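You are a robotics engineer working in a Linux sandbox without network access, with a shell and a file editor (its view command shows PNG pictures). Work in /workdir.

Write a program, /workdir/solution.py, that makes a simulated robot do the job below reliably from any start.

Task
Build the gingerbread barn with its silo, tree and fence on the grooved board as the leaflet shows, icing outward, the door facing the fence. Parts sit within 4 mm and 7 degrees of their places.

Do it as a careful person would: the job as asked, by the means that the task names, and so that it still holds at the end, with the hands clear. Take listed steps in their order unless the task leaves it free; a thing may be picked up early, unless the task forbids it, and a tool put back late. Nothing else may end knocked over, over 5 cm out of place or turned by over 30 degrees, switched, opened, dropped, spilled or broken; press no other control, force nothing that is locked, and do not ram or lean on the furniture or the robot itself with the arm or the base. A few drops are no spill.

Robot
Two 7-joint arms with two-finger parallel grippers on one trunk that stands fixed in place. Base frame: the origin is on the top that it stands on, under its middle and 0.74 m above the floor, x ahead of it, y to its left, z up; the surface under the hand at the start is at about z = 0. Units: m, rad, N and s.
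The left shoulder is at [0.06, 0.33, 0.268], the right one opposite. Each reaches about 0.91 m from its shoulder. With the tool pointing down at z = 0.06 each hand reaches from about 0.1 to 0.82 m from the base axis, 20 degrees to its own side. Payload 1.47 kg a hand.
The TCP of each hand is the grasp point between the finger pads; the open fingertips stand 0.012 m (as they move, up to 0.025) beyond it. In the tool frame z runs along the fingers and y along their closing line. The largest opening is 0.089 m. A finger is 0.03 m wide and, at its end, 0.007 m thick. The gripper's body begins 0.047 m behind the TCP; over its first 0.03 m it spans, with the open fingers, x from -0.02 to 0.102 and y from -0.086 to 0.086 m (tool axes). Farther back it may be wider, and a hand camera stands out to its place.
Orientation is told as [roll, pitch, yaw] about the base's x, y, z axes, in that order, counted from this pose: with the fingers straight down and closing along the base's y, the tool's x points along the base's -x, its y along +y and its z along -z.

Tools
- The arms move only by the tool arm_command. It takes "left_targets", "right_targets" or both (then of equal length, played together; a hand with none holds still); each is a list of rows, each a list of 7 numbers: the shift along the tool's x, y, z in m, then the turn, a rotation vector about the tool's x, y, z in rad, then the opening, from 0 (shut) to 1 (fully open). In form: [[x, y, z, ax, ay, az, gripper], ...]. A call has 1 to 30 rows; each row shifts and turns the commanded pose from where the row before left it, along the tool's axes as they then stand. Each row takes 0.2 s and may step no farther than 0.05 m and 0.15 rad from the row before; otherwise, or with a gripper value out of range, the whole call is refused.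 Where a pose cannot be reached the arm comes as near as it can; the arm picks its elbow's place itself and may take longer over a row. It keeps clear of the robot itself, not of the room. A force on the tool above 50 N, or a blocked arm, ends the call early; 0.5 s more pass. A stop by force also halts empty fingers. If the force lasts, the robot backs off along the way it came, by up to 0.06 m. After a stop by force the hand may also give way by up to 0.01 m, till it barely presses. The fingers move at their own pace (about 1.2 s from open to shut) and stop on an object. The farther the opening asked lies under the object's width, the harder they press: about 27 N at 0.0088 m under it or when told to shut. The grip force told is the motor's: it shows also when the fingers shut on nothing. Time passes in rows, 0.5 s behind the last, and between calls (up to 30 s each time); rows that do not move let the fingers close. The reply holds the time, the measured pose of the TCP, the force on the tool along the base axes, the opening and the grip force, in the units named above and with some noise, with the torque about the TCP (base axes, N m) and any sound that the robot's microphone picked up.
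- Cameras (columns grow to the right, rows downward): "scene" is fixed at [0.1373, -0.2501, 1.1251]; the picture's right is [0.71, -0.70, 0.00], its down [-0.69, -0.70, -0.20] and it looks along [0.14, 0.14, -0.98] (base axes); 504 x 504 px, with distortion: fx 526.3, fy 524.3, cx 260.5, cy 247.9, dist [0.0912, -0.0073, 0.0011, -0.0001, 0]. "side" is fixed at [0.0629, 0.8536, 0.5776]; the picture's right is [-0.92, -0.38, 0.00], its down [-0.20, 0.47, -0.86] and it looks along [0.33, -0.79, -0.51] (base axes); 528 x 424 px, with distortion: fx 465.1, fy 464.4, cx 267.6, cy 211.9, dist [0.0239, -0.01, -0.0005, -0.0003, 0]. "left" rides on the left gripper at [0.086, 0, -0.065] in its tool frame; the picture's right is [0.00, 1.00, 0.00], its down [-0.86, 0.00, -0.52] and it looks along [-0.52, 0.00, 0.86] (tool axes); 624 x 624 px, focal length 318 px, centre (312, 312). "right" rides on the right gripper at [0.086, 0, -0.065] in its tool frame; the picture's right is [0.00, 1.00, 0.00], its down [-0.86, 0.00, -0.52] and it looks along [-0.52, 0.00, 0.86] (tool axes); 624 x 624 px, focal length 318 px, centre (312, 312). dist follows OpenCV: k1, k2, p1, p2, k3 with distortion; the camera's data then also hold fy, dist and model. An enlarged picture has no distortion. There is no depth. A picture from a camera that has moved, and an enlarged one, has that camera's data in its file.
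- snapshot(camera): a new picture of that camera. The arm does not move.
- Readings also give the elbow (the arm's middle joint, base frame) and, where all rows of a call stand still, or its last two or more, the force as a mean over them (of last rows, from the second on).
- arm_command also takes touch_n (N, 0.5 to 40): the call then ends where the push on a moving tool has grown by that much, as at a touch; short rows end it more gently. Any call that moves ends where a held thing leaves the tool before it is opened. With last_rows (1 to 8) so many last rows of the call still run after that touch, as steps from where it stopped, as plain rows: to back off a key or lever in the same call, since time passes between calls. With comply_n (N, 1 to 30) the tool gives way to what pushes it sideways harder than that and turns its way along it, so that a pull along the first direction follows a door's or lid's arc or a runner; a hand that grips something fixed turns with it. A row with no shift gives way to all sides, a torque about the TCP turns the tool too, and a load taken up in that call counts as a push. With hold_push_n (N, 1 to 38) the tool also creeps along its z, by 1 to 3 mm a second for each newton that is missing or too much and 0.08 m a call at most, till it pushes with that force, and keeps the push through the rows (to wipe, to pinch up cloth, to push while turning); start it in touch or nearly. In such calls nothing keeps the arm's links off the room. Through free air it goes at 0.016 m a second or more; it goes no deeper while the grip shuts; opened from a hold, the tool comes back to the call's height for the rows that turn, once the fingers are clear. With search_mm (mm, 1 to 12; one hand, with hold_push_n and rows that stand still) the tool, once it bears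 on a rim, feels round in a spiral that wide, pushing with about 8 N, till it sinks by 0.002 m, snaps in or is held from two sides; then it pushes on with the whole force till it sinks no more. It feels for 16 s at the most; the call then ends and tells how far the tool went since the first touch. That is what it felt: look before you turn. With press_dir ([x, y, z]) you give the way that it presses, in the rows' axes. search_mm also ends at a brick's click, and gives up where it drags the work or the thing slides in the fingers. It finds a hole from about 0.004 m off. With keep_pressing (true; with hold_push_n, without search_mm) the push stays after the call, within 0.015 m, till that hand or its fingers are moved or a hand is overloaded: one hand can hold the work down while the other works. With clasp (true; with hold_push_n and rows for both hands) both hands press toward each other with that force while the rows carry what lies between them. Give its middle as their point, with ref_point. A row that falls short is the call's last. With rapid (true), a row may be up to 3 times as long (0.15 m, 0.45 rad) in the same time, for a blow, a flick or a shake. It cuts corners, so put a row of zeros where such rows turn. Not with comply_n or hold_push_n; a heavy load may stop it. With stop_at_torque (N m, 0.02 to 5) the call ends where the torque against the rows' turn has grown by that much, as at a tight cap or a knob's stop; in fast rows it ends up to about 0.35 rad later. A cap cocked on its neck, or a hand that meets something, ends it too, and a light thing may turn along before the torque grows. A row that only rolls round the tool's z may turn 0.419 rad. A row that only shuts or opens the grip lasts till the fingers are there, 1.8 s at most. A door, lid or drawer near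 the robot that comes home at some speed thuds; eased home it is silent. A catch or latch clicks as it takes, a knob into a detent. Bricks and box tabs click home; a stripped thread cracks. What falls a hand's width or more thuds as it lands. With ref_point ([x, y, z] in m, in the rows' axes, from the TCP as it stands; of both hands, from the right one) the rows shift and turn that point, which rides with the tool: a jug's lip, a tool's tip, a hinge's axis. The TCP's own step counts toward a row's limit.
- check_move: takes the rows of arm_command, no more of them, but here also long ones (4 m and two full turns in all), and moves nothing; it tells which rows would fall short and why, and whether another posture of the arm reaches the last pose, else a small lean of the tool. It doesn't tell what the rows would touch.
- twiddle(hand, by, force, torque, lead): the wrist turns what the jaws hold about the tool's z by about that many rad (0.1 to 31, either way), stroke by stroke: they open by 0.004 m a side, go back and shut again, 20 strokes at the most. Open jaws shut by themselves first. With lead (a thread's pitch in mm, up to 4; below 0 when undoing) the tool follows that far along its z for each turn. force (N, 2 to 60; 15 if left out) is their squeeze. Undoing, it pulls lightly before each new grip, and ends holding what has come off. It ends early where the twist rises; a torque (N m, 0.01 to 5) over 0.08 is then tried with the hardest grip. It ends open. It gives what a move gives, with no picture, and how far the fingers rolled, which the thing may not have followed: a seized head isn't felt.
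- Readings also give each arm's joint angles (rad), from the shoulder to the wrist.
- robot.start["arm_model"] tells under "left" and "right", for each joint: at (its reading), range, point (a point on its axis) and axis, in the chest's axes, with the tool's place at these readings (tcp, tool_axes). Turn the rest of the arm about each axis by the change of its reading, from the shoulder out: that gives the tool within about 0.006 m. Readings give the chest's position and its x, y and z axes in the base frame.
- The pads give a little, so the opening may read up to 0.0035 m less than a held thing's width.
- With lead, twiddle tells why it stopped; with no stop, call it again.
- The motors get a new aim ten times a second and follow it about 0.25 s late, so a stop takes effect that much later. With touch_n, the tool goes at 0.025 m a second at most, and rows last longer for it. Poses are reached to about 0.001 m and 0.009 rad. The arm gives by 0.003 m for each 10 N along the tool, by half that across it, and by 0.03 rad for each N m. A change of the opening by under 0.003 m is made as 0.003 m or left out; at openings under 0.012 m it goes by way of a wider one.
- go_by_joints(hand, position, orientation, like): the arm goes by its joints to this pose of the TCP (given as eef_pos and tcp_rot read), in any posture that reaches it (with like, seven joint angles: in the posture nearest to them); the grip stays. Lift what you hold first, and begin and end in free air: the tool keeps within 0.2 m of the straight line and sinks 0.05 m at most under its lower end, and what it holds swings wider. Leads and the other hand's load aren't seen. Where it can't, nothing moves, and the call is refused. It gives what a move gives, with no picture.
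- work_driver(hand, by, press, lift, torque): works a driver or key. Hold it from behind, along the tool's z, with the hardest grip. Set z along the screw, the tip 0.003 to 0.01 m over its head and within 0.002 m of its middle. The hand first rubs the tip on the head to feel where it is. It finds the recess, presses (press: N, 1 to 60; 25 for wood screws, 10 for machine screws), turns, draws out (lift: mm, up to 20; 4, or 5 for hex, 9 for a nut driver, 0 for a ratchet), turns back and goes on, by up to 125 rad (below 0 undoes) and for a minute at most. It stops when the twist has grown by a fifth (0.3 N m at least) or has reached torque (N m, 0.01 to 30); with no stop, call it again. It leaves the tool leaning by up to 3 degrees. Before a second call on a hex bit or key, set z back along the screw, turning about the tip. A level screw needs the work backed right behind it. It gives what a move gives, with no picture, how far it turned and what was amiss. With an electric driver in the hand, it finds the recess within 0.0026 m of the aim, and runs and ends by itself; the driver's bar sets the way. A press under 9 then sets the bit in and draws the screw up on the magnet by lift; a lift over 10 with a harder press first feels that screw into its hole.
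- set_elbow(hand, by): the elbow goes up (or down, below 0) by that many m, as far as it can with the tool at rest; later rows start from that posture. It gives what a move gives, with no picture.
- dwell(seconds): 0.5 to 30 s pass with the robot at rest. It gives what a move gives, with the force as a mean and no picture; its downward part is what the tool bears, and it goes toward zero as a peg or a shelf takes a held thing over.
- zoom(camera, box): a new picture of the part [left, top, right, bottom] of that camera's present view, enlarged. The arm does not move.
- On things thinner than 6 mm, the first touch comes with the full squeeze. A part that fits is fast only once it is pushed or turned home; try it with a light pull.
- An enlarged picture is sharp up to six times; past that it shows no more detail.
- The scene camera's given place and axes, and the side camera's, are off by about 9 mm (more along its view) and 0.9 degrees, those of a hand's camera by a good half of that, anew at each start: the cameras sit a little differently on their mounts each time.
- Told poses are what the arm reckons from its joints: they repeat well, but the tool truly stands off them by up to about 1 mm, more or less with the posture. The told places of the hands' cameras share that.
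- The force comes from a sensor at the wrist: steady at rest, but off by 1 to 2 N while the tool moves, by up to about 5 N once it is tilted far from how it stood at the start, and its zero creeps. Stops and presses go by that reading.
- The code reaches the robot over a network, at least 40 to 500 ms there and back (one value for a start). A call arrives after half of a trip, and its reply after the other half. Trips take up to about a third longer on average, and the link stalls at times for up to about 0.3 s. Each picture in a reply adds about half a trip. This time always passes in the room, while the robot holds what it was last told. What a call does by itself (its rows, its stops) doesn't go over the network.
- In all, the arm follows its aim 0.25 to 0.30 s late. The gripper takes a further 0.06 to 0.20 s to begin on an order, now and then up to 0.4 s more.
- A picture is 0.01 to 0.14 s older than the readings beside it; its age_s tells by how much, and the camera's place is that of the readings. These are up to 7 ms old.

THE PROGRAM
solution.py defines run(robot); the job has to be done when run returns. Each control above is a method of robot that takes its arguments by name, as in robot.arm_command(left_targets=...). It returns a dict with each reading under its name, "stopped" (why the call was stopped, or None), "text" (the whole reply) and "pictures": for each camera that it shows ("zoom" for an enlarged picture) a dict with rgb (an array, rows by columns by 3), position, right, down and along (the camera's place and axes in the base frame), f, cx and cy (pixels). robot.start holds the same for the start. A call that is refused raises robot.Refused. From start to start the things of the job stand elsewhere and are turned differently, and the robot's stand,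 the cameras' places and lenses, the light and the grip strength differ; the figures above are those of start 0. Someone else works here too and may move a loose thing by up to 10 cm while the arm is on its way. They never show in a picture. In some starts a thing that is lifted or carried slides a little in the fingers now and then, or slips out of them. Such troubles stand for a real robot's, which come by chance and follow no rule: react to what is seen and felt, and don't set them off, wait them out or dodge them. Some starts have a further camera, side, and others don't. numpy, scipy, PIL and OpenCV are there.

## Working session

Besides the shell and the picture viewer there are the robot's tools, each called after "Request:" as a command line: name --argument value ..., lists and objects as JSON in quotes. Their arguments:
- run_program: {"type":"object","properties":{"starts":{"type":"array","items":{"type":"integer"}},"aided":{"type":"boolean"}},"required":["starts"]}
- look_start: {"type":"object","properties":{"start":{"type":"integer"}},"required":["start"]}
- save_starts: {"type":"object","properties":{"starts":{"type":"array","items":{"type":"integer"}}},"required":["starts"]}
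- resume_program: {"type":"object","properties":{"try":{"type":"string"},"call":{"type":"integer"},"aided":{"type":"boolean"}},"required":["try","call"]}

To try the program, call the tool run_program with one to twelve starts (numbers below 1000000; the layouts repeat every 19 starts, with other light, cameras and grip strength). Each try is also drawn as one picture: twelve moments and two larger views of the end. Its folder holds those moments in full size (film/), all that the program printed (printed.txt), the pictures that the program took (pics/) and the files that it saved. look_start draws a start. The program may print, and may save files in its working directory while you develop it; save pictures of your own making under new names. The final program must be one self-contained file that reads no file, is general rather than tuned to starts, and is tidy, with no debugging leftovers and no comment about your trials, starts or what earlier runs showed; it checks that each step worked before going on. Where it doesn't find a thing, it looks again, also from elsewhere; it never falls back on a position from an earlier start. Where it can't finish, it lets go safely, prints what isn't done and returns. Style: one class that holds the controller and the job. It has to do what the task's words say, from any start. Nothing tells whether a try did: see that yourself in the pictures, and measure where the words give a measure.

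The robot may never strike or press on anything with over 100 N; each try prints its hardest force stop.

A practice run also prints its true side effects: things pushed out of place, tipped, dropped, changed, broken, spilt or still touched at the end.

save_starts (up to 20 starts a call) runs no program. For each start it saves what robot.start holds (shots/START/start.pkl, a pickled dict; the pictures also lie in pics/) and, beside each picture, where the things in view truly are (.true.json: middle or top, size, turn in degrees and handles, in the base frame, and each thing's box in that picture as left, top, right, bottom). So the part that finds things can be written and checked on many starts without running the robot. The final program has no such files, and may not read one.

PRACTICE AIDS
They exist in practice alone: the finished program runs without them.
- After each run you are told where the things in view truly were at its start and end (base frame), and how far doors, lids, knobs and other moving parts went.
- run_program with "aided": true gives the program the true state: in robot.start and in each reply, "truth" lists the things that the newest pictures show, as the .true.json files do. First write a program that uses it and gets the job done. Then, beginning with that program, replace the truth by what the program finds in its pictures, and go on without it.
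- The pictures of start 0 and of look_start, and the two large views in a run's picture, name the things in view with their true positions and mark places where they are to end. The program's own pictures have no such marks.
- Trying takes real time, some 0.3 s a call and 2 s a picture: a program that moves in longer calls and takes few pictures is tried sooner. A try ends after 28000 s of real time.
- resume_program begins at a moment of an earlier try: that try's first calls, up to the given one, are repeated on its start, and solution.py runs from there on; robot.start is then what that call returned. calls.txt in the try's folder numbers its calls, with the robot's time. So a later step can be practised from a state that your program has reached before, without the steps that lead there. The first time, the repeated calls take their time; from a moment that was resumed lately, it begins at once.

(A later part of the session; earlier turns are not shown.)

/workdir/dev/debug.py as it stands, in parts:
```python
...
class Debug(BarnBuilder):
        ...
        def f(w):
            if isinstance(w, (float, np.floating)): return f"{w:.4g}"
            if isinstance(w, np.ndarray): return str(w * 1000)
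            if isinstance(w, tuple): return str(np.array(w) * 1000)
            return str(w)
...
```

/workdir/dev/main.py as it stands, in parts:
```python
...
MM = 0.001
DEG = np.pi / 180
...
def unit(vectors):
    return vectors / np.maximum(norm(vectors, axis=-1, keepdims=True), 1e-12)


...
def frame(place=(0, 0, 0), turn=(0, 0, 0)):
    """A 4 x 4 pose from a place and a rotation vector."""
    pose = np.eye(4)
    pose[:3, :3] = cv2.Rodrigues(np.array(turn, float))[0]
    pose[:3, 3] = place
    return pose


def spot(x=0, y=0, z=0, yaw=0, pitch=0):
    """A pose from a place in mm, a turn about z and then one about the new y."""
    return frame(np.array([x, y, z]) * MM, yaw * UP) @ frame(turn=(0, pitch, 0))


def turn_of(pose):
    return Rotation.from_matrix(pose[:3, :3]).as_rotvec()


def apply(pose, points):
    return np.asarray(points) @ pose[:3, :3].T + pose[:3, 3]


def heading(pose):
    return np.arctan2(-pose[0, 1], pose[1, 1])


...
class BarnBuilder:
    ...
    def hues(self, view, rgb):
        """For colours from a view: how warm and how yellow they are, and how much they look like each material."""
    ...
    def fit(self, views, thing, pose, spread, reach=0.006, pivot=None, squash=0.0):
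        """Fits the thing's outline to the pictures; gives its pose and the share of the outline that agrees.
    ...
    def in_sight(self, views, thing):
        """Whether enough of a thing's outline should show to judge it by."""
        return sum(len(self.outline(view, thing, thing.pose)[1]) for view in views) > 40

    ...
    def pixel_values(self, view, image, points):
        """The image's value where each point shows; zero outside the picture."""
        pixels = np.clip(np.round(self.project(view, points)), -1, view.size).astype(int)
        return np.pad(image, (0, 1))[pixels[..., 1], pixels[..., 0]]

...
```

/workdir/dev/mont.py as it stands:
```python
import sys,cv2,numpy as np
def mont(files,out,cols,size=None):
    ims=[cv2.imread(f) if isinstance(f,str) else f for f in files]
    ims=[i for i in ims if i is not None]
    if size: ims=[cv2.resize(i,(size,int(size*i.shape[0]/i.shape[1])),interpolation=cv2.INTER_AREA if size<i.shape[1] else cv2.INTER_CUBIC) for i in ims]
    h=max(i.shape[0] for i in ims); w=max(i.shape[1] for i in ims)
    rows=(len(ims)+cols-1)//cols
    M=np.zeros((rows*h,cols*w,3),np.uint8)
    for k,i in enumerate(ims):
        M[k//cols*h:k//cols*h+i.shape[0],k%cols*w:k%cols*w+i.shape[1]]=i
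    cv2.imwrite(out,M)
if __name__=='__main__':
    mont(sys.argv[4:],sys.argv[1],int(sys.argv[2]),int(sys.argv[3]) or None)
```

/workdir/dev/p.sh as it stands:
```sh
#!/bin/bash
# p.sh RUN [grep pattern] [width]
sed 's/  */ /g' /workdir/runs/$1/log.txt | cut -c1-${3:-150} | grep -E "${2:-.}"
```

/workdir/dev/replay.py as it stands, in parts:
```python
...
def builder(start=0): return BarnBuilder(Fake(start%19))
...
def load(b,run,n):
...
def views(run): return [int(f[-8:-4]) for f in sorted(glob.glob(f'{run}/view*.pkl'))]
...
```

```bash
cd /workdir; dev/p.sh 051_start66 "icing|TROUBLE|found wall|tracked|lies|plan " 150 | head -50; cat dev/show.py
```

```text
[116 t=229.3] found wall 0.9947 [222.58 -70.24 6.34] 93.83
[116 t=229.3] found wall 0.1765 [169.63 -73.7 6.38] 92.99
[116 t=229.3] found wall 0.9741 [223.18 349.18 6.3 ] 114.3
[116 t=229.3] found wall 0.1099 [185.46 332.63 5.83] 114.2
[116 t=229.3] found wall 0.1765 [169.63 -73.7 6.38] 92.99
[116 t=229.3] found wall 0.9741 [223.18 349.18 6.3 ] 114.3
[116 t=229.3] found wall 0.1099 [185.46 332.63 5.83] 114.2
[116 t=229.3] icing window gable 64.4 [-150, -105, -140, -11]
[116 t=229.3] icing door gable 191.8 [-282, 101]
[116 t=229.3] icing wall 193.5 [-229, 157, -213, -108]
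[116 t=229.3] icing wall 0 [-35, 0, -20, 0]
[116 t=229.3] icing fence 312.6 [259, 259, -43, -43]
[123 t=252.3] plan window gable right 0 0.6368 0
[171 t=341.5] plan door gable left 0 2.974 20
[206 t=405.6] plan wall right 0 1.295 20
[244 t=481.1] icing wall 0 [-9, -46, -9, -27]
[244 t=481.1] TROUBLE the icing of the wall does not show
[308 t=613.6] tracked wall 2 [0.98, 0.94, 0.98, 0.97, 0.94, 0.99, 0.26, 0.16, 0.99] [223.31 350.04 40.18]
[308 t=613.6] icing wall 0 [-37, 0, -34, 0]
[308 t=613.6] lies wall [223.37 348.99 34.33] [ -1.61 -0.59 1000. ]
[315 t=630.5] icing wall 0 [-4, -41, -4, -31]
[315 t=630.5] TROUBLE the icing of the wall does not show
[379 t=761.2] tracked wall 2 [0.96, 0.95, 0.96, 0.96, 0.96, 0.95, 0.96, 0.96, 0.51] [222.24 351.48 35.35]
[379 t=761.2] icing wall 0 [-32, -5, -42, -5]
[379 t=761.2] lies wall [223.36 349.22 34.48] [ -6.56 14. 999.88]
[386 t=778.6] icing wall 0 [-3, -40, -3, -32]
[386 t=778.6] TROUBLE the icing of the wall does not show
[450 t=908.0] tracked wall 2 [1.0, 0.99, 0.99, 1.0, 0.99, 0.99, 1.0, 0.0] [223.31 349.11 36.45]
[450 t=908.0] icing wall 0 [-33, -4, -41, -4]
[450 t=908.0] lies wall [223.43 349.06 34.61] [ -1.8 -0.31 1000. ]
[457 t=925.1] icing wall 0 [-2, -39, -2, -32]
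[457 t=925.1] TROUBLE the icing of the wall does not show
[521 t=1055.0] tracked wall 2 [1.0, 0.99, 1.0, 0.97, 1.0, 1.0] [224.09 347.5 41.19]
[521 t=1055.0] icing wall 0 [-34, 0, -37, 0]
[521 t=1055.0] lies wall [223.25 349.24 34.69] [ -1.58 0.46 1000. ]
[537 t=1092.8] tracked silo 3 [0.82, 0.82, 0.82, 0.83, 0.82, 0.68, 0.7, 0.66, 0.66] [499.72 -89.03 42. ]
[537 t=1092.8] icing silo 156.9 [98, 98, 63, 63]
[537 t=1092.8] lies silo [500.28 -88.35 44.65] [ 0.34 -0. 1000. ]
[550 t=1122.0] icing wall 0 [-3, -40, -3, -32]
[550 t=1122.0] TROUBLE the icing of the wall does not show
[614 t=1252.5] tracked wall 2 [0.98, 0.98, 0.98, 0.98, 0.98, 0.98, 0.99, 0.28] [222.33 351.27 38.61]
[614 t=1252.5] icing wall 0 [-40, -3, -31, -3]
[614 t=1252.5] lies wall [223.24 349.11 33.77] [ -6.16 13.69 999.89]
[621 t=1269.5] icing wall 0 [-9, -46, -9, -27]
[621 t=1269.5] TROUBLE the icing of the wall does not show
[685 t=1400.5] tracked wall 2 [0.94, 0.97, 0.97, 0.94, 0.97, 0.99, 0.98, 0.59, 0.11] [222.82 349.95 39.74]
[685 t=1400.5] icing wall 0 [-34, -1, -38, -1]
[685 t=1400.5] lies wall [223.21 349.02 34.63] [ -1.11 -2.11 1000. ]
[692 t=1417.4] icing wall 0 [-5, -42, -5, -31]
[692 t=1417.4] TROUBLE the icing of the wall does not show
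import sys; sys.path.insert(0,'/workdir/dev')
from replay import *
from mont import mont
run=sys.argv[1]; b=builder(int(run.split('start')[1])); ims=[]
overlay='-n' not in sys.argv
for n in [int(a) for a in sys.argv[2:] if a!='-n']:
    v=load(b,run,n); im=cv2.resize(v.raw[:,:,::-1],None,fx=1.25,fy=1.25,interpolation=cv2.INTER_CUBIC)
    for t in b.things:
        P=t.pose
        if any(b.things[i] is t for i in (v.d['load'] or [])): P=v.tool@t.held
        if P is not None and overlay: draw(b,v,t,P,im,up=1.25)
    cv2.putText(im,str(n),(5,25),0,0.8,(255,255,0),2); ims.append(im)
mont(ims,'/tmp/m.png',2 if len(ims)<=4 else 3,None if len(ims)<=4 else 560)
```

```bash
cd /workdir && dev/p.sh 051_start116 "plan |lowered|inspect|TROUBLE|calibrated" 130 | head -90
```

```text
[57 t=93.7] calibrated left 4 0.874 [ -1.04 -0.69 -0.01 -0.03 0.02 -2.15 -1.79 -7.54 -11.56 -7.97 4.56 -4.05]
[91 t=149.5] calibrated right 6 0.7669 [-0.1 -0.29 -0. -0.03 0.03 -1.54 4.23 -4.76 -0.58 -8.92 -9.4 -1.37]
[144 t=245.0] plan window gable right 12 27.52 0
[164 t=279.8] lowered window gable 0 True -0.01548 [-0. -0. 0.] [-0.08 0.39 -0.02]
[183 t=307.5] plan window gable right 4 25.85 50
[206 t=348.4] lowered window gable 0 True 11.03 [0. 0. 0.] [ 0.44 0.2 11.03]
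[209 t=353.4] lowered window gable 1 True 10.12 [-0.04 1.1 0.01] [-0.89 0.61 10.12]
[214 t=359.9] lowered window gable 2 True 11.49 [ 0.04 -1.1 -0.01] [ 0.69 0.01 11.49]
[217 t=364.7] lowered window gable 3 True 10.79 [ 0.93 0.59 -0. ] [-0.3 1.7 10.79]
[220 t=369.4] lowered window gable 4 True 10.77 [-0.98 0.51 0.01] [-0.38 -0.75 10.77]
[223 t=373.9] lowered window gable 5 True 11.49 [ 0.98 -0.51 -0.01] [-0.29 0.98 11.49]
[226 t=378.8] lowered window gable 6 True 11.28 [-0.93 -0.59 0. ] [ 0.45 -0.61 11.28]
[229 t=383.9] lowered window gable 7 True 10.18 [0.89 1.69 0. ] [-1.11 0.98 10.18]
[232 t=389.1] lowered window gable 8 True 9.572 [-1.02 1.61 0.02] [-1.07 -0.37 9.57]
[235 t=393.6] lowered window gable 9 True 11.17 [ 1.02 -1.61 -0.02] [ 1.65 1.25 11.17]
[238 t=398.6] lowered window gable 10 True 10.89 [-0.89 -1.69 -0. ] [ 1.37 -0.68 10.89]
[241 t=403.9] lowered window gable 11 True 9.169 [-0.09 2.2 0.02] [-1.62 -0.2 9.17]
[244 t=408.7] lowered window gable 12 True 10.4 [ 0.09 -2.2 -0.02] [ 2.4 0.44 10.4 ]
[247 t=413.8] lowered window gable 13 True 10.29 [ 1.91 0.08 -0.01] [-0.23 1.6 10.29]
[250 t=419.1] lowered window gable 14 True 10.17 [-1.91 -0.08 0.01] [ 0.34 -1.56 10.17]
[253 t=423.9] lowered window gable 15 True 11.59 [ 1.87 1.18 -0.01] [-1.02 2.05 11.59]
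[256 t=428.9] lowered window gable 16 True 9.969 [-1.96 1.02 0.02] [-0.87 -1.07 9.97]
[259 t=433.5] lowered window gable 17 True 11.71 [ 1.96 -1.02 -0.02] [ 1.4 2.58 11.71]
[262 t=438.7] lowered window gable 18 True 10.45 [-1.87 -1.17 0.01] [ 0.85 -1.41 10.45]
[272 t=458.3] lowered window gable 0 True 0.09384 [-0. -0. 0.] [ 0.55 -0.52 0.09]
[279 t=468.0] plan window gable right 0 14.17 0
[303 t=506.4] lowered window gable 0 True -0.5306 [-0. -0. 0.] [ 0.53 0.27 -0.53]
[340 t=548.9] plan dome right 0 6.36 0
[356 t=577.8] lowered dome 0 True 0.07533 [0. 0. 0.] [0.16 0.08 0.08]
[395 t=622.1] plan wall right 0 11.53 55
[414 t=655.7] lowered wall 0 True 0.3629 [0. 0. 0.] [-0.29 -0.43 0.36]
[453 t=701.0] plan window gable right 16 18.65 0
[478 t=737.1] lowered window gable 0 True 1.379 [-0. -0. 0.] [0.48 0.57 1.38]
[515 t=778.9] plan window gable right 32 28.61 0
[537 t=815.6] lowered window gable 0 True -0.2647 [-0. -0. 0.] [ 0.21 -0.5 -0.26]
[544 t=825.6] plan window gable right 0 22.72 70
[565 t=863.6] lowered window gable 0 True 10.7 [0. 0. 0.] [-0.08 0.01 10.7 ]
[570 t=873.3] lowered window gable 1 True -0.2559 [-0.04 1.1 0.01] [-0.68 -0.11 -0.26]
[574 t=877.6] inspect window gable 0.9221 [-0.11 -0.16 -0.03] [ 6.76 -0.03 -3.45]
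[583 t=898.2] plan door gable left 0 3.481 20
[603 t=932.1] lowered door gable 0 True 1.421 [0. 0. 0.] [-0.59 0.32 1.42]
[607 t=936.2] inspect door gable 0.9893 [0.36 0.7 0.16] [-4.64 -0.47 -0.01]
[622 t=960.4] plan wall right 2 5.696 40
[641 t=991.1] lowered wall 0 True 58.1 [0. 0. 0.] [-0.68 -0.26 58.1 ]
[650 t=1007.0] lowered wall 0 True 2.619 [-0. -0. 0.] [-0.07 -0.45 2.62]
[657 t=1016.6] plan wall right 0 6.278 20
[677 t=1053.6] lowered wall 0 True 0.1045 [0. 0. 0.] [-0.51 0.16 0.1 ]
[681 t=1057.5] inspect wall 1 [ 0. -0.05 0.03] [0.86 0.08 4.79]
[685 t=1064.6] plan wall right 0 6.029 20
[709 t=1106.2] lowered wall 0 True 0.722 [0. 0. 0.] [0.43 0.17 0.72]
[713 t=1110.5] inspect wall 0.975 [-0. 0.95 -0. ] [ 2.95 0.02 -4.22]
[727 t=1140.1] inspect wall 0.8977 [-1.46 0.33 0.41] [-7.22 0.18 -7.44]
[727 t=1140.1] inspect wall 1 [-0. 0.72 0.87] [ 3.15 -2.62 -3.47]
[727 t=1140.1] inspect door gable 0.7257 [-1.11 0.57 0.51] [76.39 -3.66 0.12]
[727 t=1140.1] inspect window gable 0.6125 [0.58 1.6 0.63] [23.14 -1.11 18.85]
[735 t=1157.0] plan roof right 0 2.143 0
[752 t=1184.8] lowered roof 0 True 0.7028 [0. 0. 0.] [ 0.89 -0.13 0.7 ]
[756 t=1188.8] inspect roof 1 [0.65 0.32 0.06] [-2.6 0.11 3.28]
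[762 t=1199.5] plan roof right 0 4.591 28
[777 t=1227.5] lowered roof 0 True -0.2433 [0. 0. 0.] [-0.07 0.1 -0.24]
[781 t=1231.5] inspect roof 0.9643 [-0.27 0.06 -0.42] [-2.28 1.95 3.79]
[797 t=1261.2] inspect roof 0.8519 [ 1.33 -0.08 0.81] [ 2.25 -0.01 2.88]
[797 t=1261.2] inspect roof 0.7282 [-0.62 0.55 0.03] [-2.63 8.78 4.05]
[806 t=1281.4] plan stick right 0 7.367 30
[823 t=1309.4] lowered stick 0 True 2.475 [0. 0. 0.] [-0.11 -0.36 2.48]
[827 t=1313.4] inspect stick 0.9889 [-1.26 -0.01 0.32] [-6.55 0.19 4.76]
[880 t=1410.4] plan silo right 16 13.98 30
[900 t=1448.2] lowered silo 0 True 9.837 [0. 0. 0.] [ 0.08 -0.02 9.84]
[903 t=1455.4] lowered silo 1 True 0.6874 [-0.7 -0.03 0. ] [-0.73 -0.3 0.69]
[907 t=1459.6] inspect silo 0.888 [-0.87 -0.33 -0.23] [11.8 -2.75 0.35]
[915 t=1477.0] plan dome left 0 3.415 0
[930 t=1500.8] lowered dome 0 True 7.106 [0. 0. 0.] [-0.91 -0.04 7.11]
[933 t=1505.6] lowered dome 1 True 6.802 [ 0.59 -0.93 -0. ] [-0.91 0.21 6.8 ]
[936 t=1511.5] lowered dome 2 True 0.6044 [-0.59 0.93 0. ] [ 0.63 -0.45 0.6 ]
[940 t=1515.8] inspect dome 0.9426 [ 0.62 -1.4 0.92] [ 5.13 -0.17 -0.46]
[949 t=1533.3] plan fence right 0 3.965 0
[964 t=1556.4] lowered fence 0 True 10.45 [0. 0. 0.] [-0.09 -0.18 10.45]
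[967 t=1561.2] lowered fence 1 True 10.18 [ 0.04 -1.1 0. ] [-1.04 -0.07 10.18]
[972 t=1567.9] lowered fence 2 True 10.02 [-0.05 1.1 -0. ] [ 0.92 -0.24 10.02]
[975 t=1575.2] lowered fence 3 True 0.04122 [-0.93 -0.59 -0. ] [0.4 0.55 0.04]
[979 t=1579.3] inspect fence 0.9559 [ 0.39 0.38 -0.15] [-4.08 0.35 -2.94]
[984 t=1587.4] plan tree right 0 4.204 20
[1004 t=1621.9] lowered tree 0 True -0.2085 [0. 0. 0.] [-0.14 -0.01 -0.21]
[1008 t=1626.1] inspect tree 0.9375 [ 0.2 -0.46 0.02] [-2.41 0.14 -1.09]
[1022 t=1655.5] inspect tree 0.6199 [ 1.16 -0.34 0.14] [8.77 2.03 4.18]
[1022 t=1655.5] inspect fence 0.7787 [ 0.35 0.02 -0.08] [ 2.44 0.19 -4.02]
[1022 t=1655.5] inspect dome 0.5504 [ 0.65 -1.83 1.05] [ 4.32 -0.09 -0.93]
[1022 t=1655.5] inspect stick 0.6774 [-0.84 -0.25 2.72] [5.06 0.28 2.93]
```

```bash
cd /workdir && ls runs/051_start66/view0{09,10,11,23,24}* | tr '\n' ' '; python3 dev/show.py runs/051_start66 -n $(ls runs/051_start66/view0{10,11,24}* | sed 's/.*view0*//; s/.pkl//' | tail -6)
```

```text
runs/051_start66/view0090.pkl runs/051_start66/view0093.pkl runs/051_start66/view0103.pkl runs/051_start66/view0106.pkl runs/051_start66/view0112.pkl runs/051_start66/view0116.pkl runs/051_start66/view0230.pkl runs/051_start66/view0240.pkl runs/051_start66/view0244.pkl 
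```

View /tmp/m.png

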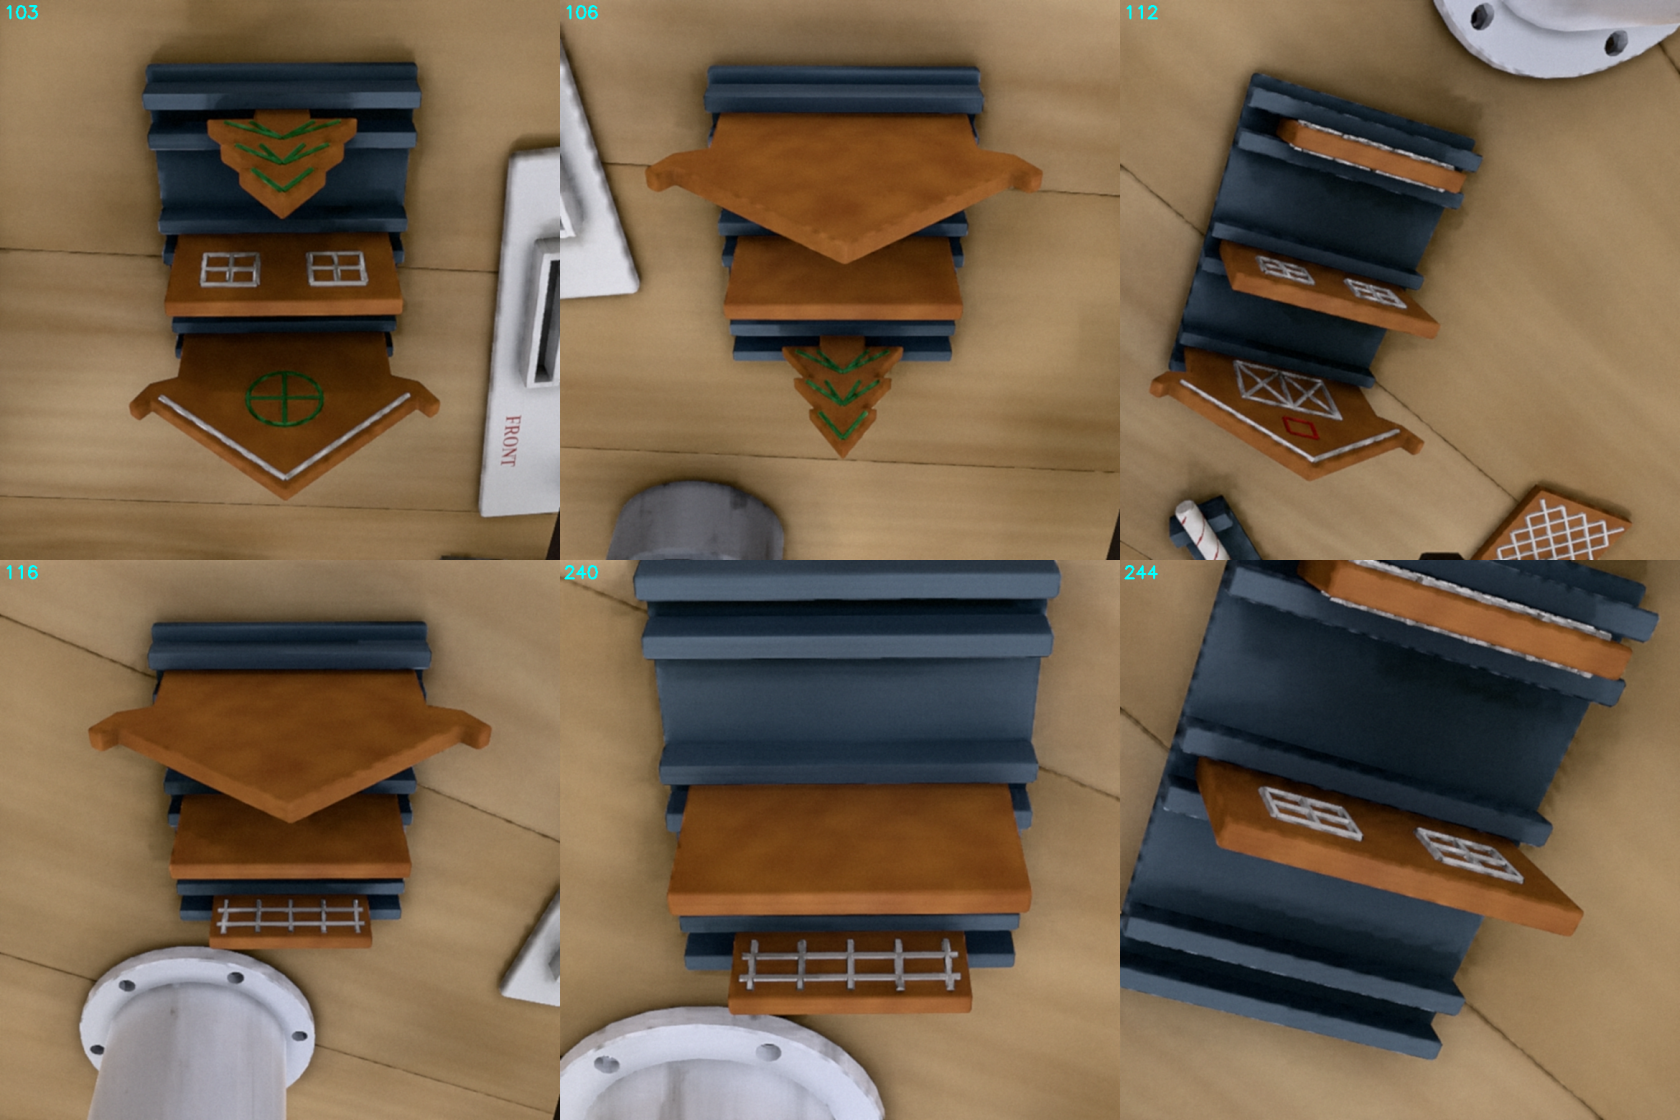

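```bash
cd /workdir && cat dev/replay.py | head -50; cat > /tmp/ic.py <<'E'
import sys; sys.path.insert(0,'/workdir/dev')
from replay import *
run='runs/051_start66'; b=builder(9)
for n in (112,116,240,244):
    v=load(b,run,n)
    ws=[t for t in b.things if t.kind=='wall' and t.pose is not None and t.pose[1,3]>0.3]
    pose=ws[0].pose if ws else spot(223.2,349.2,6.3,114.3*DEG)
    sh=b.shapes['wall']
    pts=apply(pose,sh.dots+7e-4*sh.dot_normals); f=(sh.dot_normals@pose[:3,:3].T*unit(v.pose[:3,3]-pts)).sum(1)
    h=b.hues(v,v.rgb); ic=b.pixel_values(v,h['icing'],pts)
    for s in (-1,1):
        m=sh.dot_normals[:,1]*s>0.9
        print(n,s,'facing %.2f..%.2f'%(f[m].min(),f[m].max()),'icing',ic[m].sum().round(1),'eye',apply(inv(pose),v.pose[:3,3]))
E
python3 /tmp/ic.py; grep -h "icing" runs/04[689]*/log.txt runs/051*/log.txt 2>/dev/null | grep -v TROUBLE | awk '{ if ($4=="wall") print $5}' | sort -n | head -60 | tr '\n' ' '
```

```text
"""Offline replay of the views of a run."""
import sys,glob,json,pickle,numpy as np,cv2
sys.path.insert(0,'/workdir/dev')
from main import *
np.set_printoptions(precision=2,suppress=True,linewidth=200)
class Fake:
    def __init__(s,start=0): s.start=pickle.load(open(f'/workdir/shots/{start}/start.pkl','rb'))
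def builder(start=0): return BarnBuilder(Fake(start%19))
def index(run):
    out={}
    for f in sorted(glob.glob(f'{run}/pics/*.json')):
        if 'true' in f: continue
        j=json.load(open(f)); out.setdefault((tuple(j['position']),tuple(j['along']),round(j['f'],1),round(j['cx'],1),j.get('age_s')),f[:-5]+'.png')
    return out
_idx={}
def load(b,run,n):
    d=pickle.load(open(f'{run}/view{n:04d}.pkl','rb'))
    if run not in _idx: _idx[run]=index(run)
    p=d['pic']; f=_idx[run][(tuple(p['position']),tuple(p['along']),round(p['f'],1),round(p['cx'],1),p.get('age_s'))]
    p=dict(p); p['rgb']=cv2.imread(f)[:,:,::-1].copy()
    v=b.make_view(d['hand'] or 'scene',p,d['pose']); v.hand,v.tool=d['hand'],d['tool']
    if d['hand']: v.fingers=b.hand_model(d['opening'])
    b.things=[]
    for name,kind,pose,held,seat in d['things']:
        if kind not in b.shapes: kind='dome'; pose=None
        t=SimpleNamespace(name=name,kind=kind,shape=b.shapes[kind],pose=pose,base=None,seat=None,held=held,stays=[]); b.things.append(t)
        if kind=='board': b.board=t
    v.d=d; v.file=f; v.raw=p['rgb']
    return v
def views(run): return [int(f[-8:-4]) for f in sorted(glob.glob(f'{run}/view*.pkl'))]
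def draw(b,v,thing,pose,im=None,reach=0.002,up=2):
    if im is None: im=cv2.resize(v.raw[:,:,::-1],None,fx=up,fy=up,interpolation=cv2.INTER_CUBIC)
    pts,ac,off,tr=b.measure(v,thing,pose,reach)
    for p,q,t in zip(b.project(v,pts),b.project(v,pts+ac*off[:,None]),tr):
        cv2.circle(im,tuple(((p+0.5)*up-0.5).round().astype(int).tolist()),int(up>2)*2+1,(0,255,0),-1)
        if t>0.3: cv2.circle(im,tuple(((q+0.5)*up-0.5).round().astype(int).tolist()),int(up>2)*2+1,(255,0,255),-1)
    return im
112 -1 facing -0.27..-0.21 icing 180.2 eye [-0.09  0.06  0.29]
112 1 facing 0.18..0.23 icing 404.6 eye [-0.09  0.06  0.29]
116 -1 facing 0.51..0.60 icing 0.7 eye [-0.   -0.16  0.26]
116 1 facing -0.62..-0.53 icing 0.0 eye [-0.   -0.16  0.26]
240 -1 facing -0.65..-0.55 icing 0.0 eye [0.   0.16 0.25]
240 1 facing 0.53..0.63 icing 38.5 eye [0.   0.16 0.25]
244 -1 facing 0.19..0.25 icing 375.0 eye [ 0.09 -0.06  0.27]
244 1 facing -0.28..-0.22 icing 228.4 eye [ 0.09 -0.06  0.27]
0 0 0 0 0 0 0 0 0 0 0 0 0 0 0 0 0 0 0 0 0 160.9 170.6 175.1 177.5 180.3 180.9 183.2 183.8 185.8 187.3 188.4 191 192.4 192.8 193.5 194.3 194.9 196.5 198.1 198.9 199.4 199.5 201.1 202.7 203.1 204.9 205.4 208.2 211.3 212 213.1 214.6 214.9 216.5 221.2 226.6 230 236.6 243.5 
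```

```bash
cd /workdir && awk '/^\[183 /{f=1} /^\[214 /{exit} f' runs/051_start116/log.txt | sed 's/  */ /g' | cut -c1-170; echo; awk '/^\[622 /{f=1} /^\[735 /{exit} f' runs/051_start116/log.txt | sed 's/  */ /g' | grep -v check_move | cut -c1-150; python3 dev/show.py runs/051_start116 $(ls runs/051_start116/view0{20[4-9],21[0-3],26[0-2]}* | sed 's/.*view0*//; s/.pkl//' | head -4)
```

```text
[183 t=307.5] plan window gable right 4 25.85 50
[191 t=322.6] refine window gable 0.9759 [-0.52 -0.19 0.1 ] [-1.12 0.6 -4.71]
[195 t=329.0] gripped window gable 6.7 5
[199] swivel right [ 0.52 -0.59 0.74 2.85 -0.05 1.51 -0.58] [-0.07 -0.36 0.53]
[200 t=339.6] near seat 0.6732 [0.43 0.63 0. ] [0.43 0.63 0. ]
[201 t=339.6] slide window gable 0 113.4 [113367.36 126000. ] 0
[201 t=339.6] in hand window gable 0.94 [-0. 0.15 -0. ] [-0.86 -0. 0.31]
[201 t=339.6] near seat 0.8568 [ 0.01 -0.82 0. ] [ 0.43 -0.18 0. ]
[202] swivel right [ 0.48 -0.49 0.78 2.87 -0.06 1.41 -0.52] [-0.05 -0.35 0.54]
[203 t=342.7] slide window gable 0 119.6 [119593.84 130000. ] 0
[203 t=342.7] in hand window gable 0.9519 [-0. 0.15 -0. ] [-0.5 -0. 0.25]
[203 t=342.7] near seat 0.9551 [-0.07 -0.04 -0. ] [ 0.36 -0.22 0. ]
[205 t=344.6] slide window gable 0 118.5 [118524.31 130000. ] 0
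[205 t=344.6] in hand window gable 0.9519 [-0. 0.15 -0. ] [-0.73 -0. 0.26]
[205 t=344.6] near seat 0.9671 [-0.05 -0.01 -0. ] [ 0.31 -0.23 0. ]
[206] swivel right [ 0.45 -0.4 0.81 2.88 -0.09 1.34 -0.46] [-0.03 -0.33 0.55]
[206 t=348.4] lowered window gable 0 True 11.03 [0. 0. 0.] [ 0.44 0.2 11.03]
[208 t=349.6] slide window gable 0 116.4 [116445.32 129000. ] 0
[208 t=349.6] in hand window gable 0.9515 [-0. 0.16 -0. ] [-0.74 -0. 0.39]
[208 t=349.6] near seat 0.8828 [ 0.17 -0.55 0. ] [ 0.47 -0.78 0. ]
[209] swivel right [ 0.45 -0.39 0.81 2.88 -0.09 1.33 -0.46] [-0.03 -0.33 0.55]
[209 t=353.4] lowered window gable 1 True 10.12 [-0.04 1.1 0.01] [-0.89 0.61 10.12]
[211 t=354.6] slide window gable 0 113.8 [113800.45 129000. ] 0
[211 t=354.6] in hand window gable 0.8835 [-0. 0.17 -0. ] [-0.82 -0. 0.29]
[211 t=354.6] near seat 0.8504 [ 0.06 -0.6 0. ] [ 0.53 -1.38 0. ]
[213 t=356.5] slide window gable 0 115.3 [115319.51 129000. ] 0
[213 t=356.5] in hand window gable 0.9417 [-0. 0.19 -0. ] [-0.79 -0. 0.54]
[213 t=356.5] near seat 0.9506 [-0.1 0.76 -0. ] [ 0.43 -0.62 0. ]
[214] swivel right [ 0.46 -0.41 0.8 2.88 -0.09 1.34 -0.46] [-0.03 -0.33 0.55]

[622 t=960.4] plan wall right 2 5.696 40
[629 t=969.6] refine wall 0.9873 [-0.61 -0.01 -0.11] [ 0.88 -5.05 -7.19]
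[633 t=976.2] gripped wall 6.7 6.6
[637 t=983.6] near seat 0.6173 [-0.25 0.08 -0. ] [-0.25 0.08 -0. ]
[638 t=983.6] slide wall 0 81.42 [81417.79 96000. ] 0
[638 t=983.6] in hand wall 0.8421 [-0. 0.07 -0. ] [-0.07 -0. -0.5 ]
[638 t=983.6] near seat 0.6569 [ 0.95 0.13 -0. ] [ 0.7 0.22 -0. ]
[640 t=986.5] slide wall 0 81.94 [81943.58 92000. ] 0
[640 t=986.5] in hand wall 0.8873 [-0. 0.22 -0. ] [-0.95 0. -0.2 ]
[640 t=986.5] near seat 0.6586 [-0.09 -0.29 -0. ] [ 0.61 -0.07 -0. ]
[641 t=991.1] lowered wall 0 True 58.1 [0. 0. 0.] [-0.68 -0.26 58.1 ]
[645] swivel right [-0.03 -0.38 -0.76 2.64 -0.06 1.06 0.69] [-0.01 -0.36 0.55]
[646 t=998.4] refine rack 0.9088 [-0.27 0.08 0.32] [-0.5 0.11 -0.93]
[646 t=998.4] near seat 0.9088 [-0. -0. 0.] [-0. -0. 0.]
[647 t=998.4] slide wall -1 59.16 [ 46135.84 113000. ] 0
[647 t=998.4] in hand wall 0.7865 [0. 0.03 0. ] [ 0.5 0. -1.04]
[647 t=998.4] near seat 0.9646 [ 0.07 -0.01 0. ] [ 0.07 -0.01 0. ]
[648] swivel right [-0.01 -0.3 -0.81 2.67 -0.02 0.97 0.64] [ 0.01 -0.37 0.56]
[649 t=1001.2] slide wall -1 59.94 [ 47640.47 112000. ] 0
[649 t=1001.2] in hand wall 0.7717 [0. 0.04 0. ] [ 0.42 0. -1.12]
[649 t=1001.2] near seat 0.9835 [-0.07 -0.13 -0. ] [ 0. -0.15 0. ]
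[650] swivel right [ 0.03 -0.21 -0.84 2.69 0.06 0.88 0.56] [ 0.03 -0.37 0.56]
[650 t=1007.0] lowered wall 0 True 2.619 [-0. -0. 0.] [-0.07 -0.45 2.62]
[657 t=1016.6] plan wall right 0 6.278 20
[664 t=1025.1] refine wall 0.9918 [ 0.89 -4.34 0.13] [-0.66 1.01 -2.49]
[668 t=1031.8] gripped wall 6.7 4.9
[672 t=1039.3] near seat 0.5746 [-0.05 0.19 -0. ] [-0.05 0.19 -0. ]
[673 t=1039.3] slide wall 0 73.01 [73007.76 93000. ] 0
[673 t=1039.3] in hand wall 0.8611 [-0. 0.1 -0. ] [-0.18 -0. -0.04]
[673 t=1039.3] near seat 0.6754 [ 0.83 -0.02 -0. ] [ 0.78 0.18 -0. ]
[675 t=1042.2] slide wall 0 65.89 [65894.22 88000. ] 0
[675 t=1042.2] in hand wall 0.7794 [-0. 0.13 -0. ] [-0.38 -0. 0.04]
[675 t=1042.2] near seat 0.6713 [-0.02 -0.37 -0. ] [ 0.75 -0.2 -0. ]
[677 t=1053.6] lowered wall 0 True 0.1045 [0. 0. 0.] [-0.51 0.16 0.1 ]
[681 t=1057.5] near seat 0.6101 [-0.04 -0.43 -0. ] [ 0.72 -0.63 -0. ]
[681 t=1057.5] inspect wall 1 [ 0. -0.05 0.03] [0.86 0.08 4.79]
[685 t=1064.6] plan wall right 0 6.029 20
[692 t=1073.0] refine wall 0.911 [ 0.27 -0.55 0.24] [ 0.39 -0.71 -4.43]
[696 t=1080.2] gripped wall 6.4 23.6
[700 t=1084.6] gripped wall 6.4 5.6
[704 t=1092.0] near seat 0.6426 [ 0.85 -0.03 -0. ] [ 0.85 -0.03 -0. ]
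[705 t=1092.0] slide wall -1 37.94 [36771.06 81000. ] 0
[705 t=1092.0] in hand wall 0.6721 [-0. -0.13 -0. ] [ 1.13 -0. 0.1 ]
[705 t=1092.0] near seat 0.8757 [-0.64 0.38 0. ] [ 0.2 0.35 -0. ]
[707 t=1094.9] slide wall 0 46.07 [46071.09 87000. ] 0
[707 t=1094.9] in hand wall 0.5909 [-0. 0.32 -0. ] [-1.56 -0. -0.7 ]
[707 t=1094.9] near seat 0.8067 [ 0.1 -0.39 -0. ] [ 0.3 -0.04 -0. ]
[709] swivel right [ 0.46 -0.63 -0.63 3.03 -0.42 1.06 0.23] [-0.05 -0.42 0.53]
[709 t=1106.2] lowered wall 0 True 0.722 [0. 0. 0.] [0.43 0.17 0.72]
[713 t=1110.5] near seat 0.6711 [-0.3 0.19 -0. ] [ 0. 0.15 -0. ]
[713 t=1110.5] inspect wall 0.975 [-0. 0.95 -0. ] [ 2.95 0.02 -4.22]
[727 t=1140.1] refine board 0.7422 [-0.28 0.9 -0.28] [-7.47 -3.22 5.2 ]
[727 t=1140.1] inspect wall 0.8977 [-1.46 0.33 0.41] [-7.22 0.18 -7.44]
[727 t=1140.1] inspect wall 1 [-0. 0.72 0.87] [ 3.15 -2.62 -3.47]
[727 t=1140.1] inspect door gable 0.7257 [-1.11 0.57 0.51] [76.39 -3.66 0.12]
[727 t=1140.1] inspect window gable 0.6125 [0.58 1.6 0.63] [23.14 -1.11 18.85]
```

View /tmp/m.png

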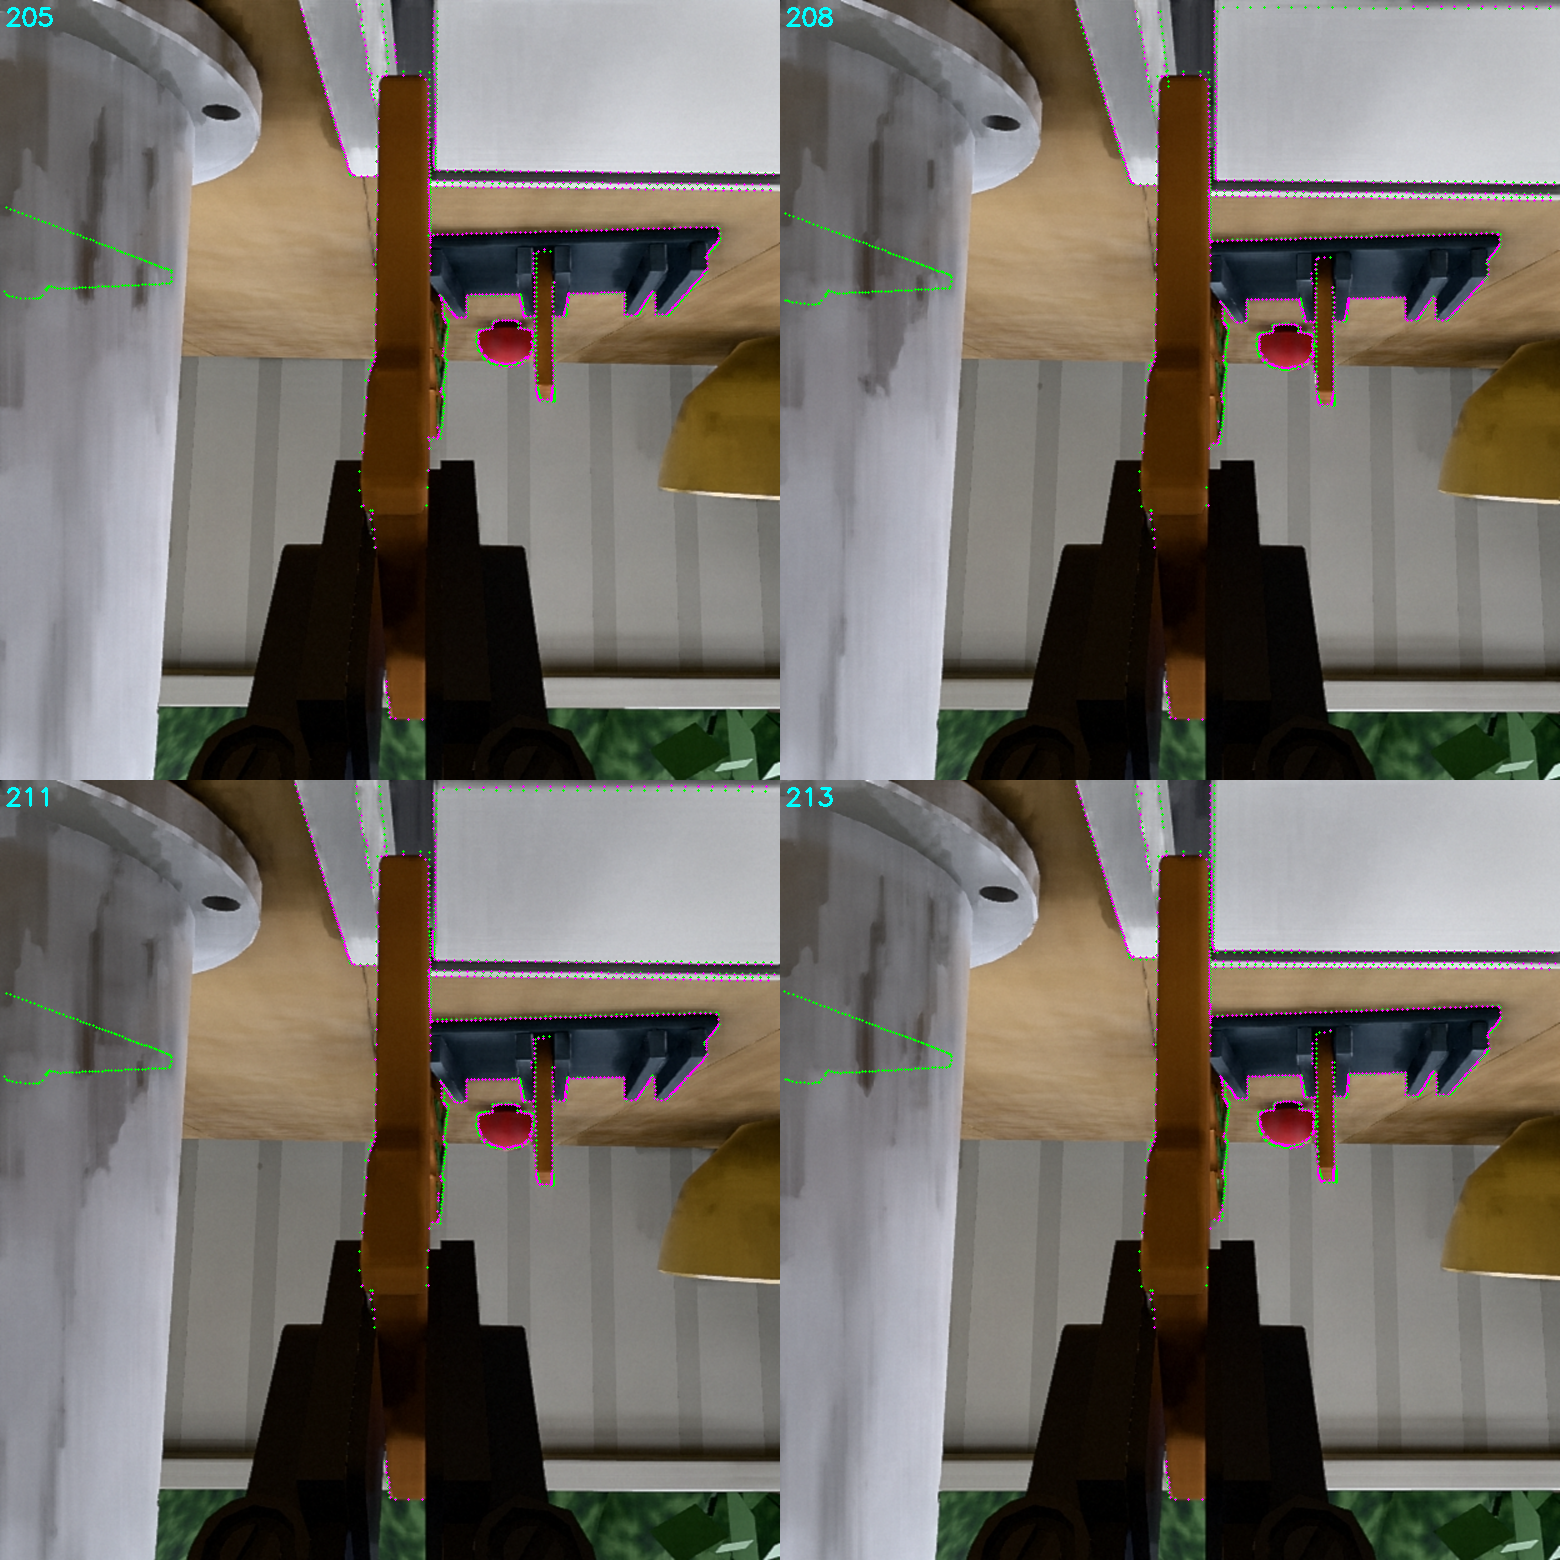

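```bash
cd /workdir && cat > /tmp/ln.py <<'E'
import sys; sys.path.insert(0,'/workdir/dev')
from replay import *
run='runs/051_start116'; b=builder(2)
for n in [n for n in views(run) if 600<n<730]:
    v=load(b,run,n); out=[]
    for t in b.things:
        if t.kind=='gable' and t.pose is not None and b.in_sight([v],t):
            P0=spot(*t.pose[:3,3]/MM,heading(t.pose))
            r=[b.fit([v],t,P0@frame(turn=(l,0,0)),[0.001,0.0005,0.0005,0.03,0.005,0.01,0.1],0.004) for l in (0,-0.07,0.07)]
            p,s=max(r,key=lambda x:x[1]); out.append('%s s%.2f lean %.0f top %.1f'%(t.name[:4],s,1000*turn_of(inv(P0)@p)[0],apply(inv(P0)@p,(0,0,0.06))[1]*1000))
    print(n,out)
E
python3 /tmp/ln.py; for r in runs/04[0-9]_* runs/051_*; do [ -f $r/log.txt ] && sed 's/  */ /g; s/\[ /[/g' $r/log.txt | grep -E "inspect (door|window) gable" | tr -d '[]' | awk -v r=$r '{m=$8-$10*0.049; if (m>1.8||m<-1.8) print r,$1,$4,"support",$6,"foot",$8,"lean",$10,"middle",m}'; done; cat runs/04*/log.txt runs/051*/log.txt | grep -cE "inspect (door|window) gable"
```

```text
602 ['door s0.73 lean -4 top -0.5']
607 ['door s0.99 lean 1 top 0.8']
627 []
629 []
637 ['door s0.96 lean -4 top 0.4', 'wind s0.74 lean 14 top -0.8']
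638 ['wind s0.73 lean -1 top -0.2']
640 ['wind s0.82 lean 12 top -1.1']
646 []
647 ['door s0.16 lean 39 top -2.5', 'wind s0.98 lean -1 top -0.0']
649 ['wind s0.98 lean -0 top 0.0']
662 []
664 []
672 ['door s0.92 lean 78 top -4.6', 'wind s0.74 lean 5 top -0.4']
673 ['wind s0.74 lean 7 top -0.5']
675 ['wind s0.79 lean 1 top -0.6']
681 ['door s0.97 lean 68 top -4.0']
690 []
692 []
704 ['door s0.98 lean 76 top -4.7', 'wind s0.86 lean -2 top -0.3']
705 ['wind s0.88 lean 6 top -1.0']
707 ['wind s0.91 lean 1 top -0.5']
713 ['door s0.91 lean 68 top -4.2', 'wind s1.00 lean 4 top -0.3']
723 ['door s0.93 lean 82 top -5.0', 'wind s0.98 lean -2 top -0.2']
727 ['door s0.99 lean 76 top -4.7', 'wind s0.56 lean 29 top -0.7']
runs/051_start116 727 door support 0.7257 foot 0.57 lean 76.39 middle -3.17311
198
```

```bash
cd /workdir && dev/p.sh 051_start97 "plan |lowered|TROUBLE|gripped (roof|silo)|refine (roof|silo)|tracked|lies" 130 | head -70; cat runs/04[0-9]*/log.txt runs/051*/log.txt | sed 's/  */ /g' | grep -E "lowered wall" | awk '{h=$7; k=(h<5)?"in":(h<14)?"rim":(h<55)?"wedged":"gable"; c[k]++} END{for(k in c) print k,c[k]}'
```

```text
[145 t=239.2] plan window gable right 12 25.54 0
[165 t=273.1] lowered window gable 0 True -0.006076 [-0. -0. 0.] [-0.24 -0.07 -0.01]
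[172 t=284.8] plan window gable right 0 22.32 50
[197 t=327.6] lowered window gable 0 True 8.962 [0. 0. 0.] [-0.35 0.3 8.96]
[200 t=334.8] lowered window gable 1 True -0.1323 [-0.05 1.1 -0.01] [-1.04 -0.27 -0.13]
[219 t=363.7] plan door gable left 2 4.325 20
[243 t=402.3] lowered door gable 0 True -0.5679 [0. 0. 0.] [-0.44 0.19 -0.57]
[262 t=428.9] plan wall right 2 5.676 40
[284 t=466.1] lowered wall 0 True 9.98 [0. 0. 0.] [-0.66 0.61 9.98]
[288 t=478.6] lowered wall 1 True 0.2712 [ 0.05 -0.9 0.01] [-0.77 1.38 0.27]
[297 t=491.0] plan wall right 0 6.396 40
[321 t=533.5] lowered wall 0 True -0.4635 [0. 0. 0.] [-0.14 -0.33 -0.46]
[347 t=586.2] plan roof right 0 2.015 0
[350 t=590.7] refine roof 1 [ 0.33 -1.27 -0.43] [-1. 0.23 -1.57]
[354 t=596.2] gripped roof 16.1 0.1
[356 t=598.4] TROUBLE the fingers missed the roof
[420 t=721.9] tracked roof 3 [0.98, 0.98, 0.98, 0.98, 0.98] [349.84 80.42 13.03]
[420 t=721.9] lies roof [349.56 79.98 12.29] [ -1.64 2.53 1000. ]
[428 t=740.1] plan roof right 0 1.989 0
[431 t=744.6] refine roof 1 [-0.1 0.19 -0.57] [ 2.71 -2.3 1.88]
[435 t=750.1] gripped roof 18.7 6.2
[445 t=766.5] lowered roof 0 True 0.5457 [0. 0. 0.] [ 0.91 -0.12 0.55]
[455 t=781.0] plan roof right 0 4.896 28
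[458 t=785.7] refine roof 0.9635 [ 2.97 -0.2 0.52] [ 2.8 -1.13 2.12]
[462 t=791.8] gripped roof 18.4 5.8
[472 t=810.5] lowered roof 0 True 0.6157 [0. 0. 0.] [ 0.08 -0.28 0.62]
[498 t=858.9] plan stick right 0 7.243 30
[515 t=887.9] lowered stick 0 True 1.679 [0. 0. 0.] [0.68 1.25 1.68]
[529 t=909.9] plan silo right 0 8.063 45
[533 t=916.1] refine silo 0.844 [0.68 0.65 0.32] [-0.98 0.13 -6.46]
[535 t=918.8] TROUBLE the fingers do not get round the silo
[602 t=1041.8] tracked silo 1 [0.89, 0.89, 0.91, 0.91, 0.17, 0.32] [ -36.52 -273.45 42.67]
[602 t=1041.8] lies silo [ -34.71 -272.62 41.5 ] [ 14.44 -0.06 999.9 ]
[687 t=1207.2] plan silo right 16 14.66 30
[690 t=1212.0] refine silo 0.8564 [-0.86 -1.39 1.91] [ 9. -9.2 -32.69]
[694 t=1218.8] gripped silo 36.4 6.4
[707 t=1244.9] lowered silo 0 True 10.25 [0. 0. 0.] [-0.22 -0.04 10.25]
[712 t=1252.2] lowered silo 1 True 10.3 [ 0.37 -0.59 -0. ] [-0.93 -0.44 10.3 ]
[717 t=1259.6] lowered silo 2 True 10.83 [-0.37 0.59 0. ] [ 0.66 -0.02 10.83]
[722 t=1268.9] lowered silo 3 True 0.4119 [-0.33 -0.62 -0. ] [-0.7 -0.01 0.41]
[731 t=1283.8] plan dome right 0 4.561 15
[747 t=1311.9] lowered dome 0 True 0.06849 [0. 0. 0.] [ 0.27 -0.41 0.07]
[755 t=1322.2] plan fence right 0 4.776 0
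[770 t=1344.7] lowered fence 0 True 10.09 [0. 0. 0.] [-0.79 -0.07 10.09]
[773 t=1349.7] lowered fence 1 True 10.22 [ 0.04 -1.1 -0. ] [-1.27 -0.12 10.22]
[776 t=1354.3] lowered fence 2 True 11.04 [-0.05 1.1 0. ] [ 0.94 -0.7 11.04]
[779 t=1359.4] lowered fence 3 True 10.16 [-0.93 -0.59 0. ] [-0.24 0.32 10.16]
[782 t=1364.0] lowered fence 4 True 10.79 [ 0.98 -0.51 -0. ] [-0.17 -1.44 10.79]
[785 t=1368.9] lowered fence 5 True 9.864 [-0.98 0.51 0. ] [0.08 0.71 9.86]
[788 t=1373.2] lowered fence 6 True 10.91 [ 0.93 0.59 -0. ] [ 0.62 -0.86 10.91]
[791 t=1379.6] lowered fence 7 True 3.252 [-0.89 -1.69 -0. ] [-1.83 0.37 3.25]
[800 t=1391.9] plan tree right 0 4.329 20
[820 t=1423.9] lowered tree 0 True 9.909 [0. 0. 0.] [ 0.5 -0.17 9.91]
[825 t=1431.4] lowered tree 1 True 9.61 [-0.05 1.1 -0. ] [-1.12 0.26 9.61]
[828 t=1436.8] lowered tree 2 True 9.809 [ 0.05 -1.1 0. ] [0.64 0.56 9.81]
[833 t=1446.3] lowered tree 3 True -0.5841 [ 0.93 0.59 -0. ] [-0.41 1.05 -0.58]
gable 17
rim 12
in 102
wedged 3
```

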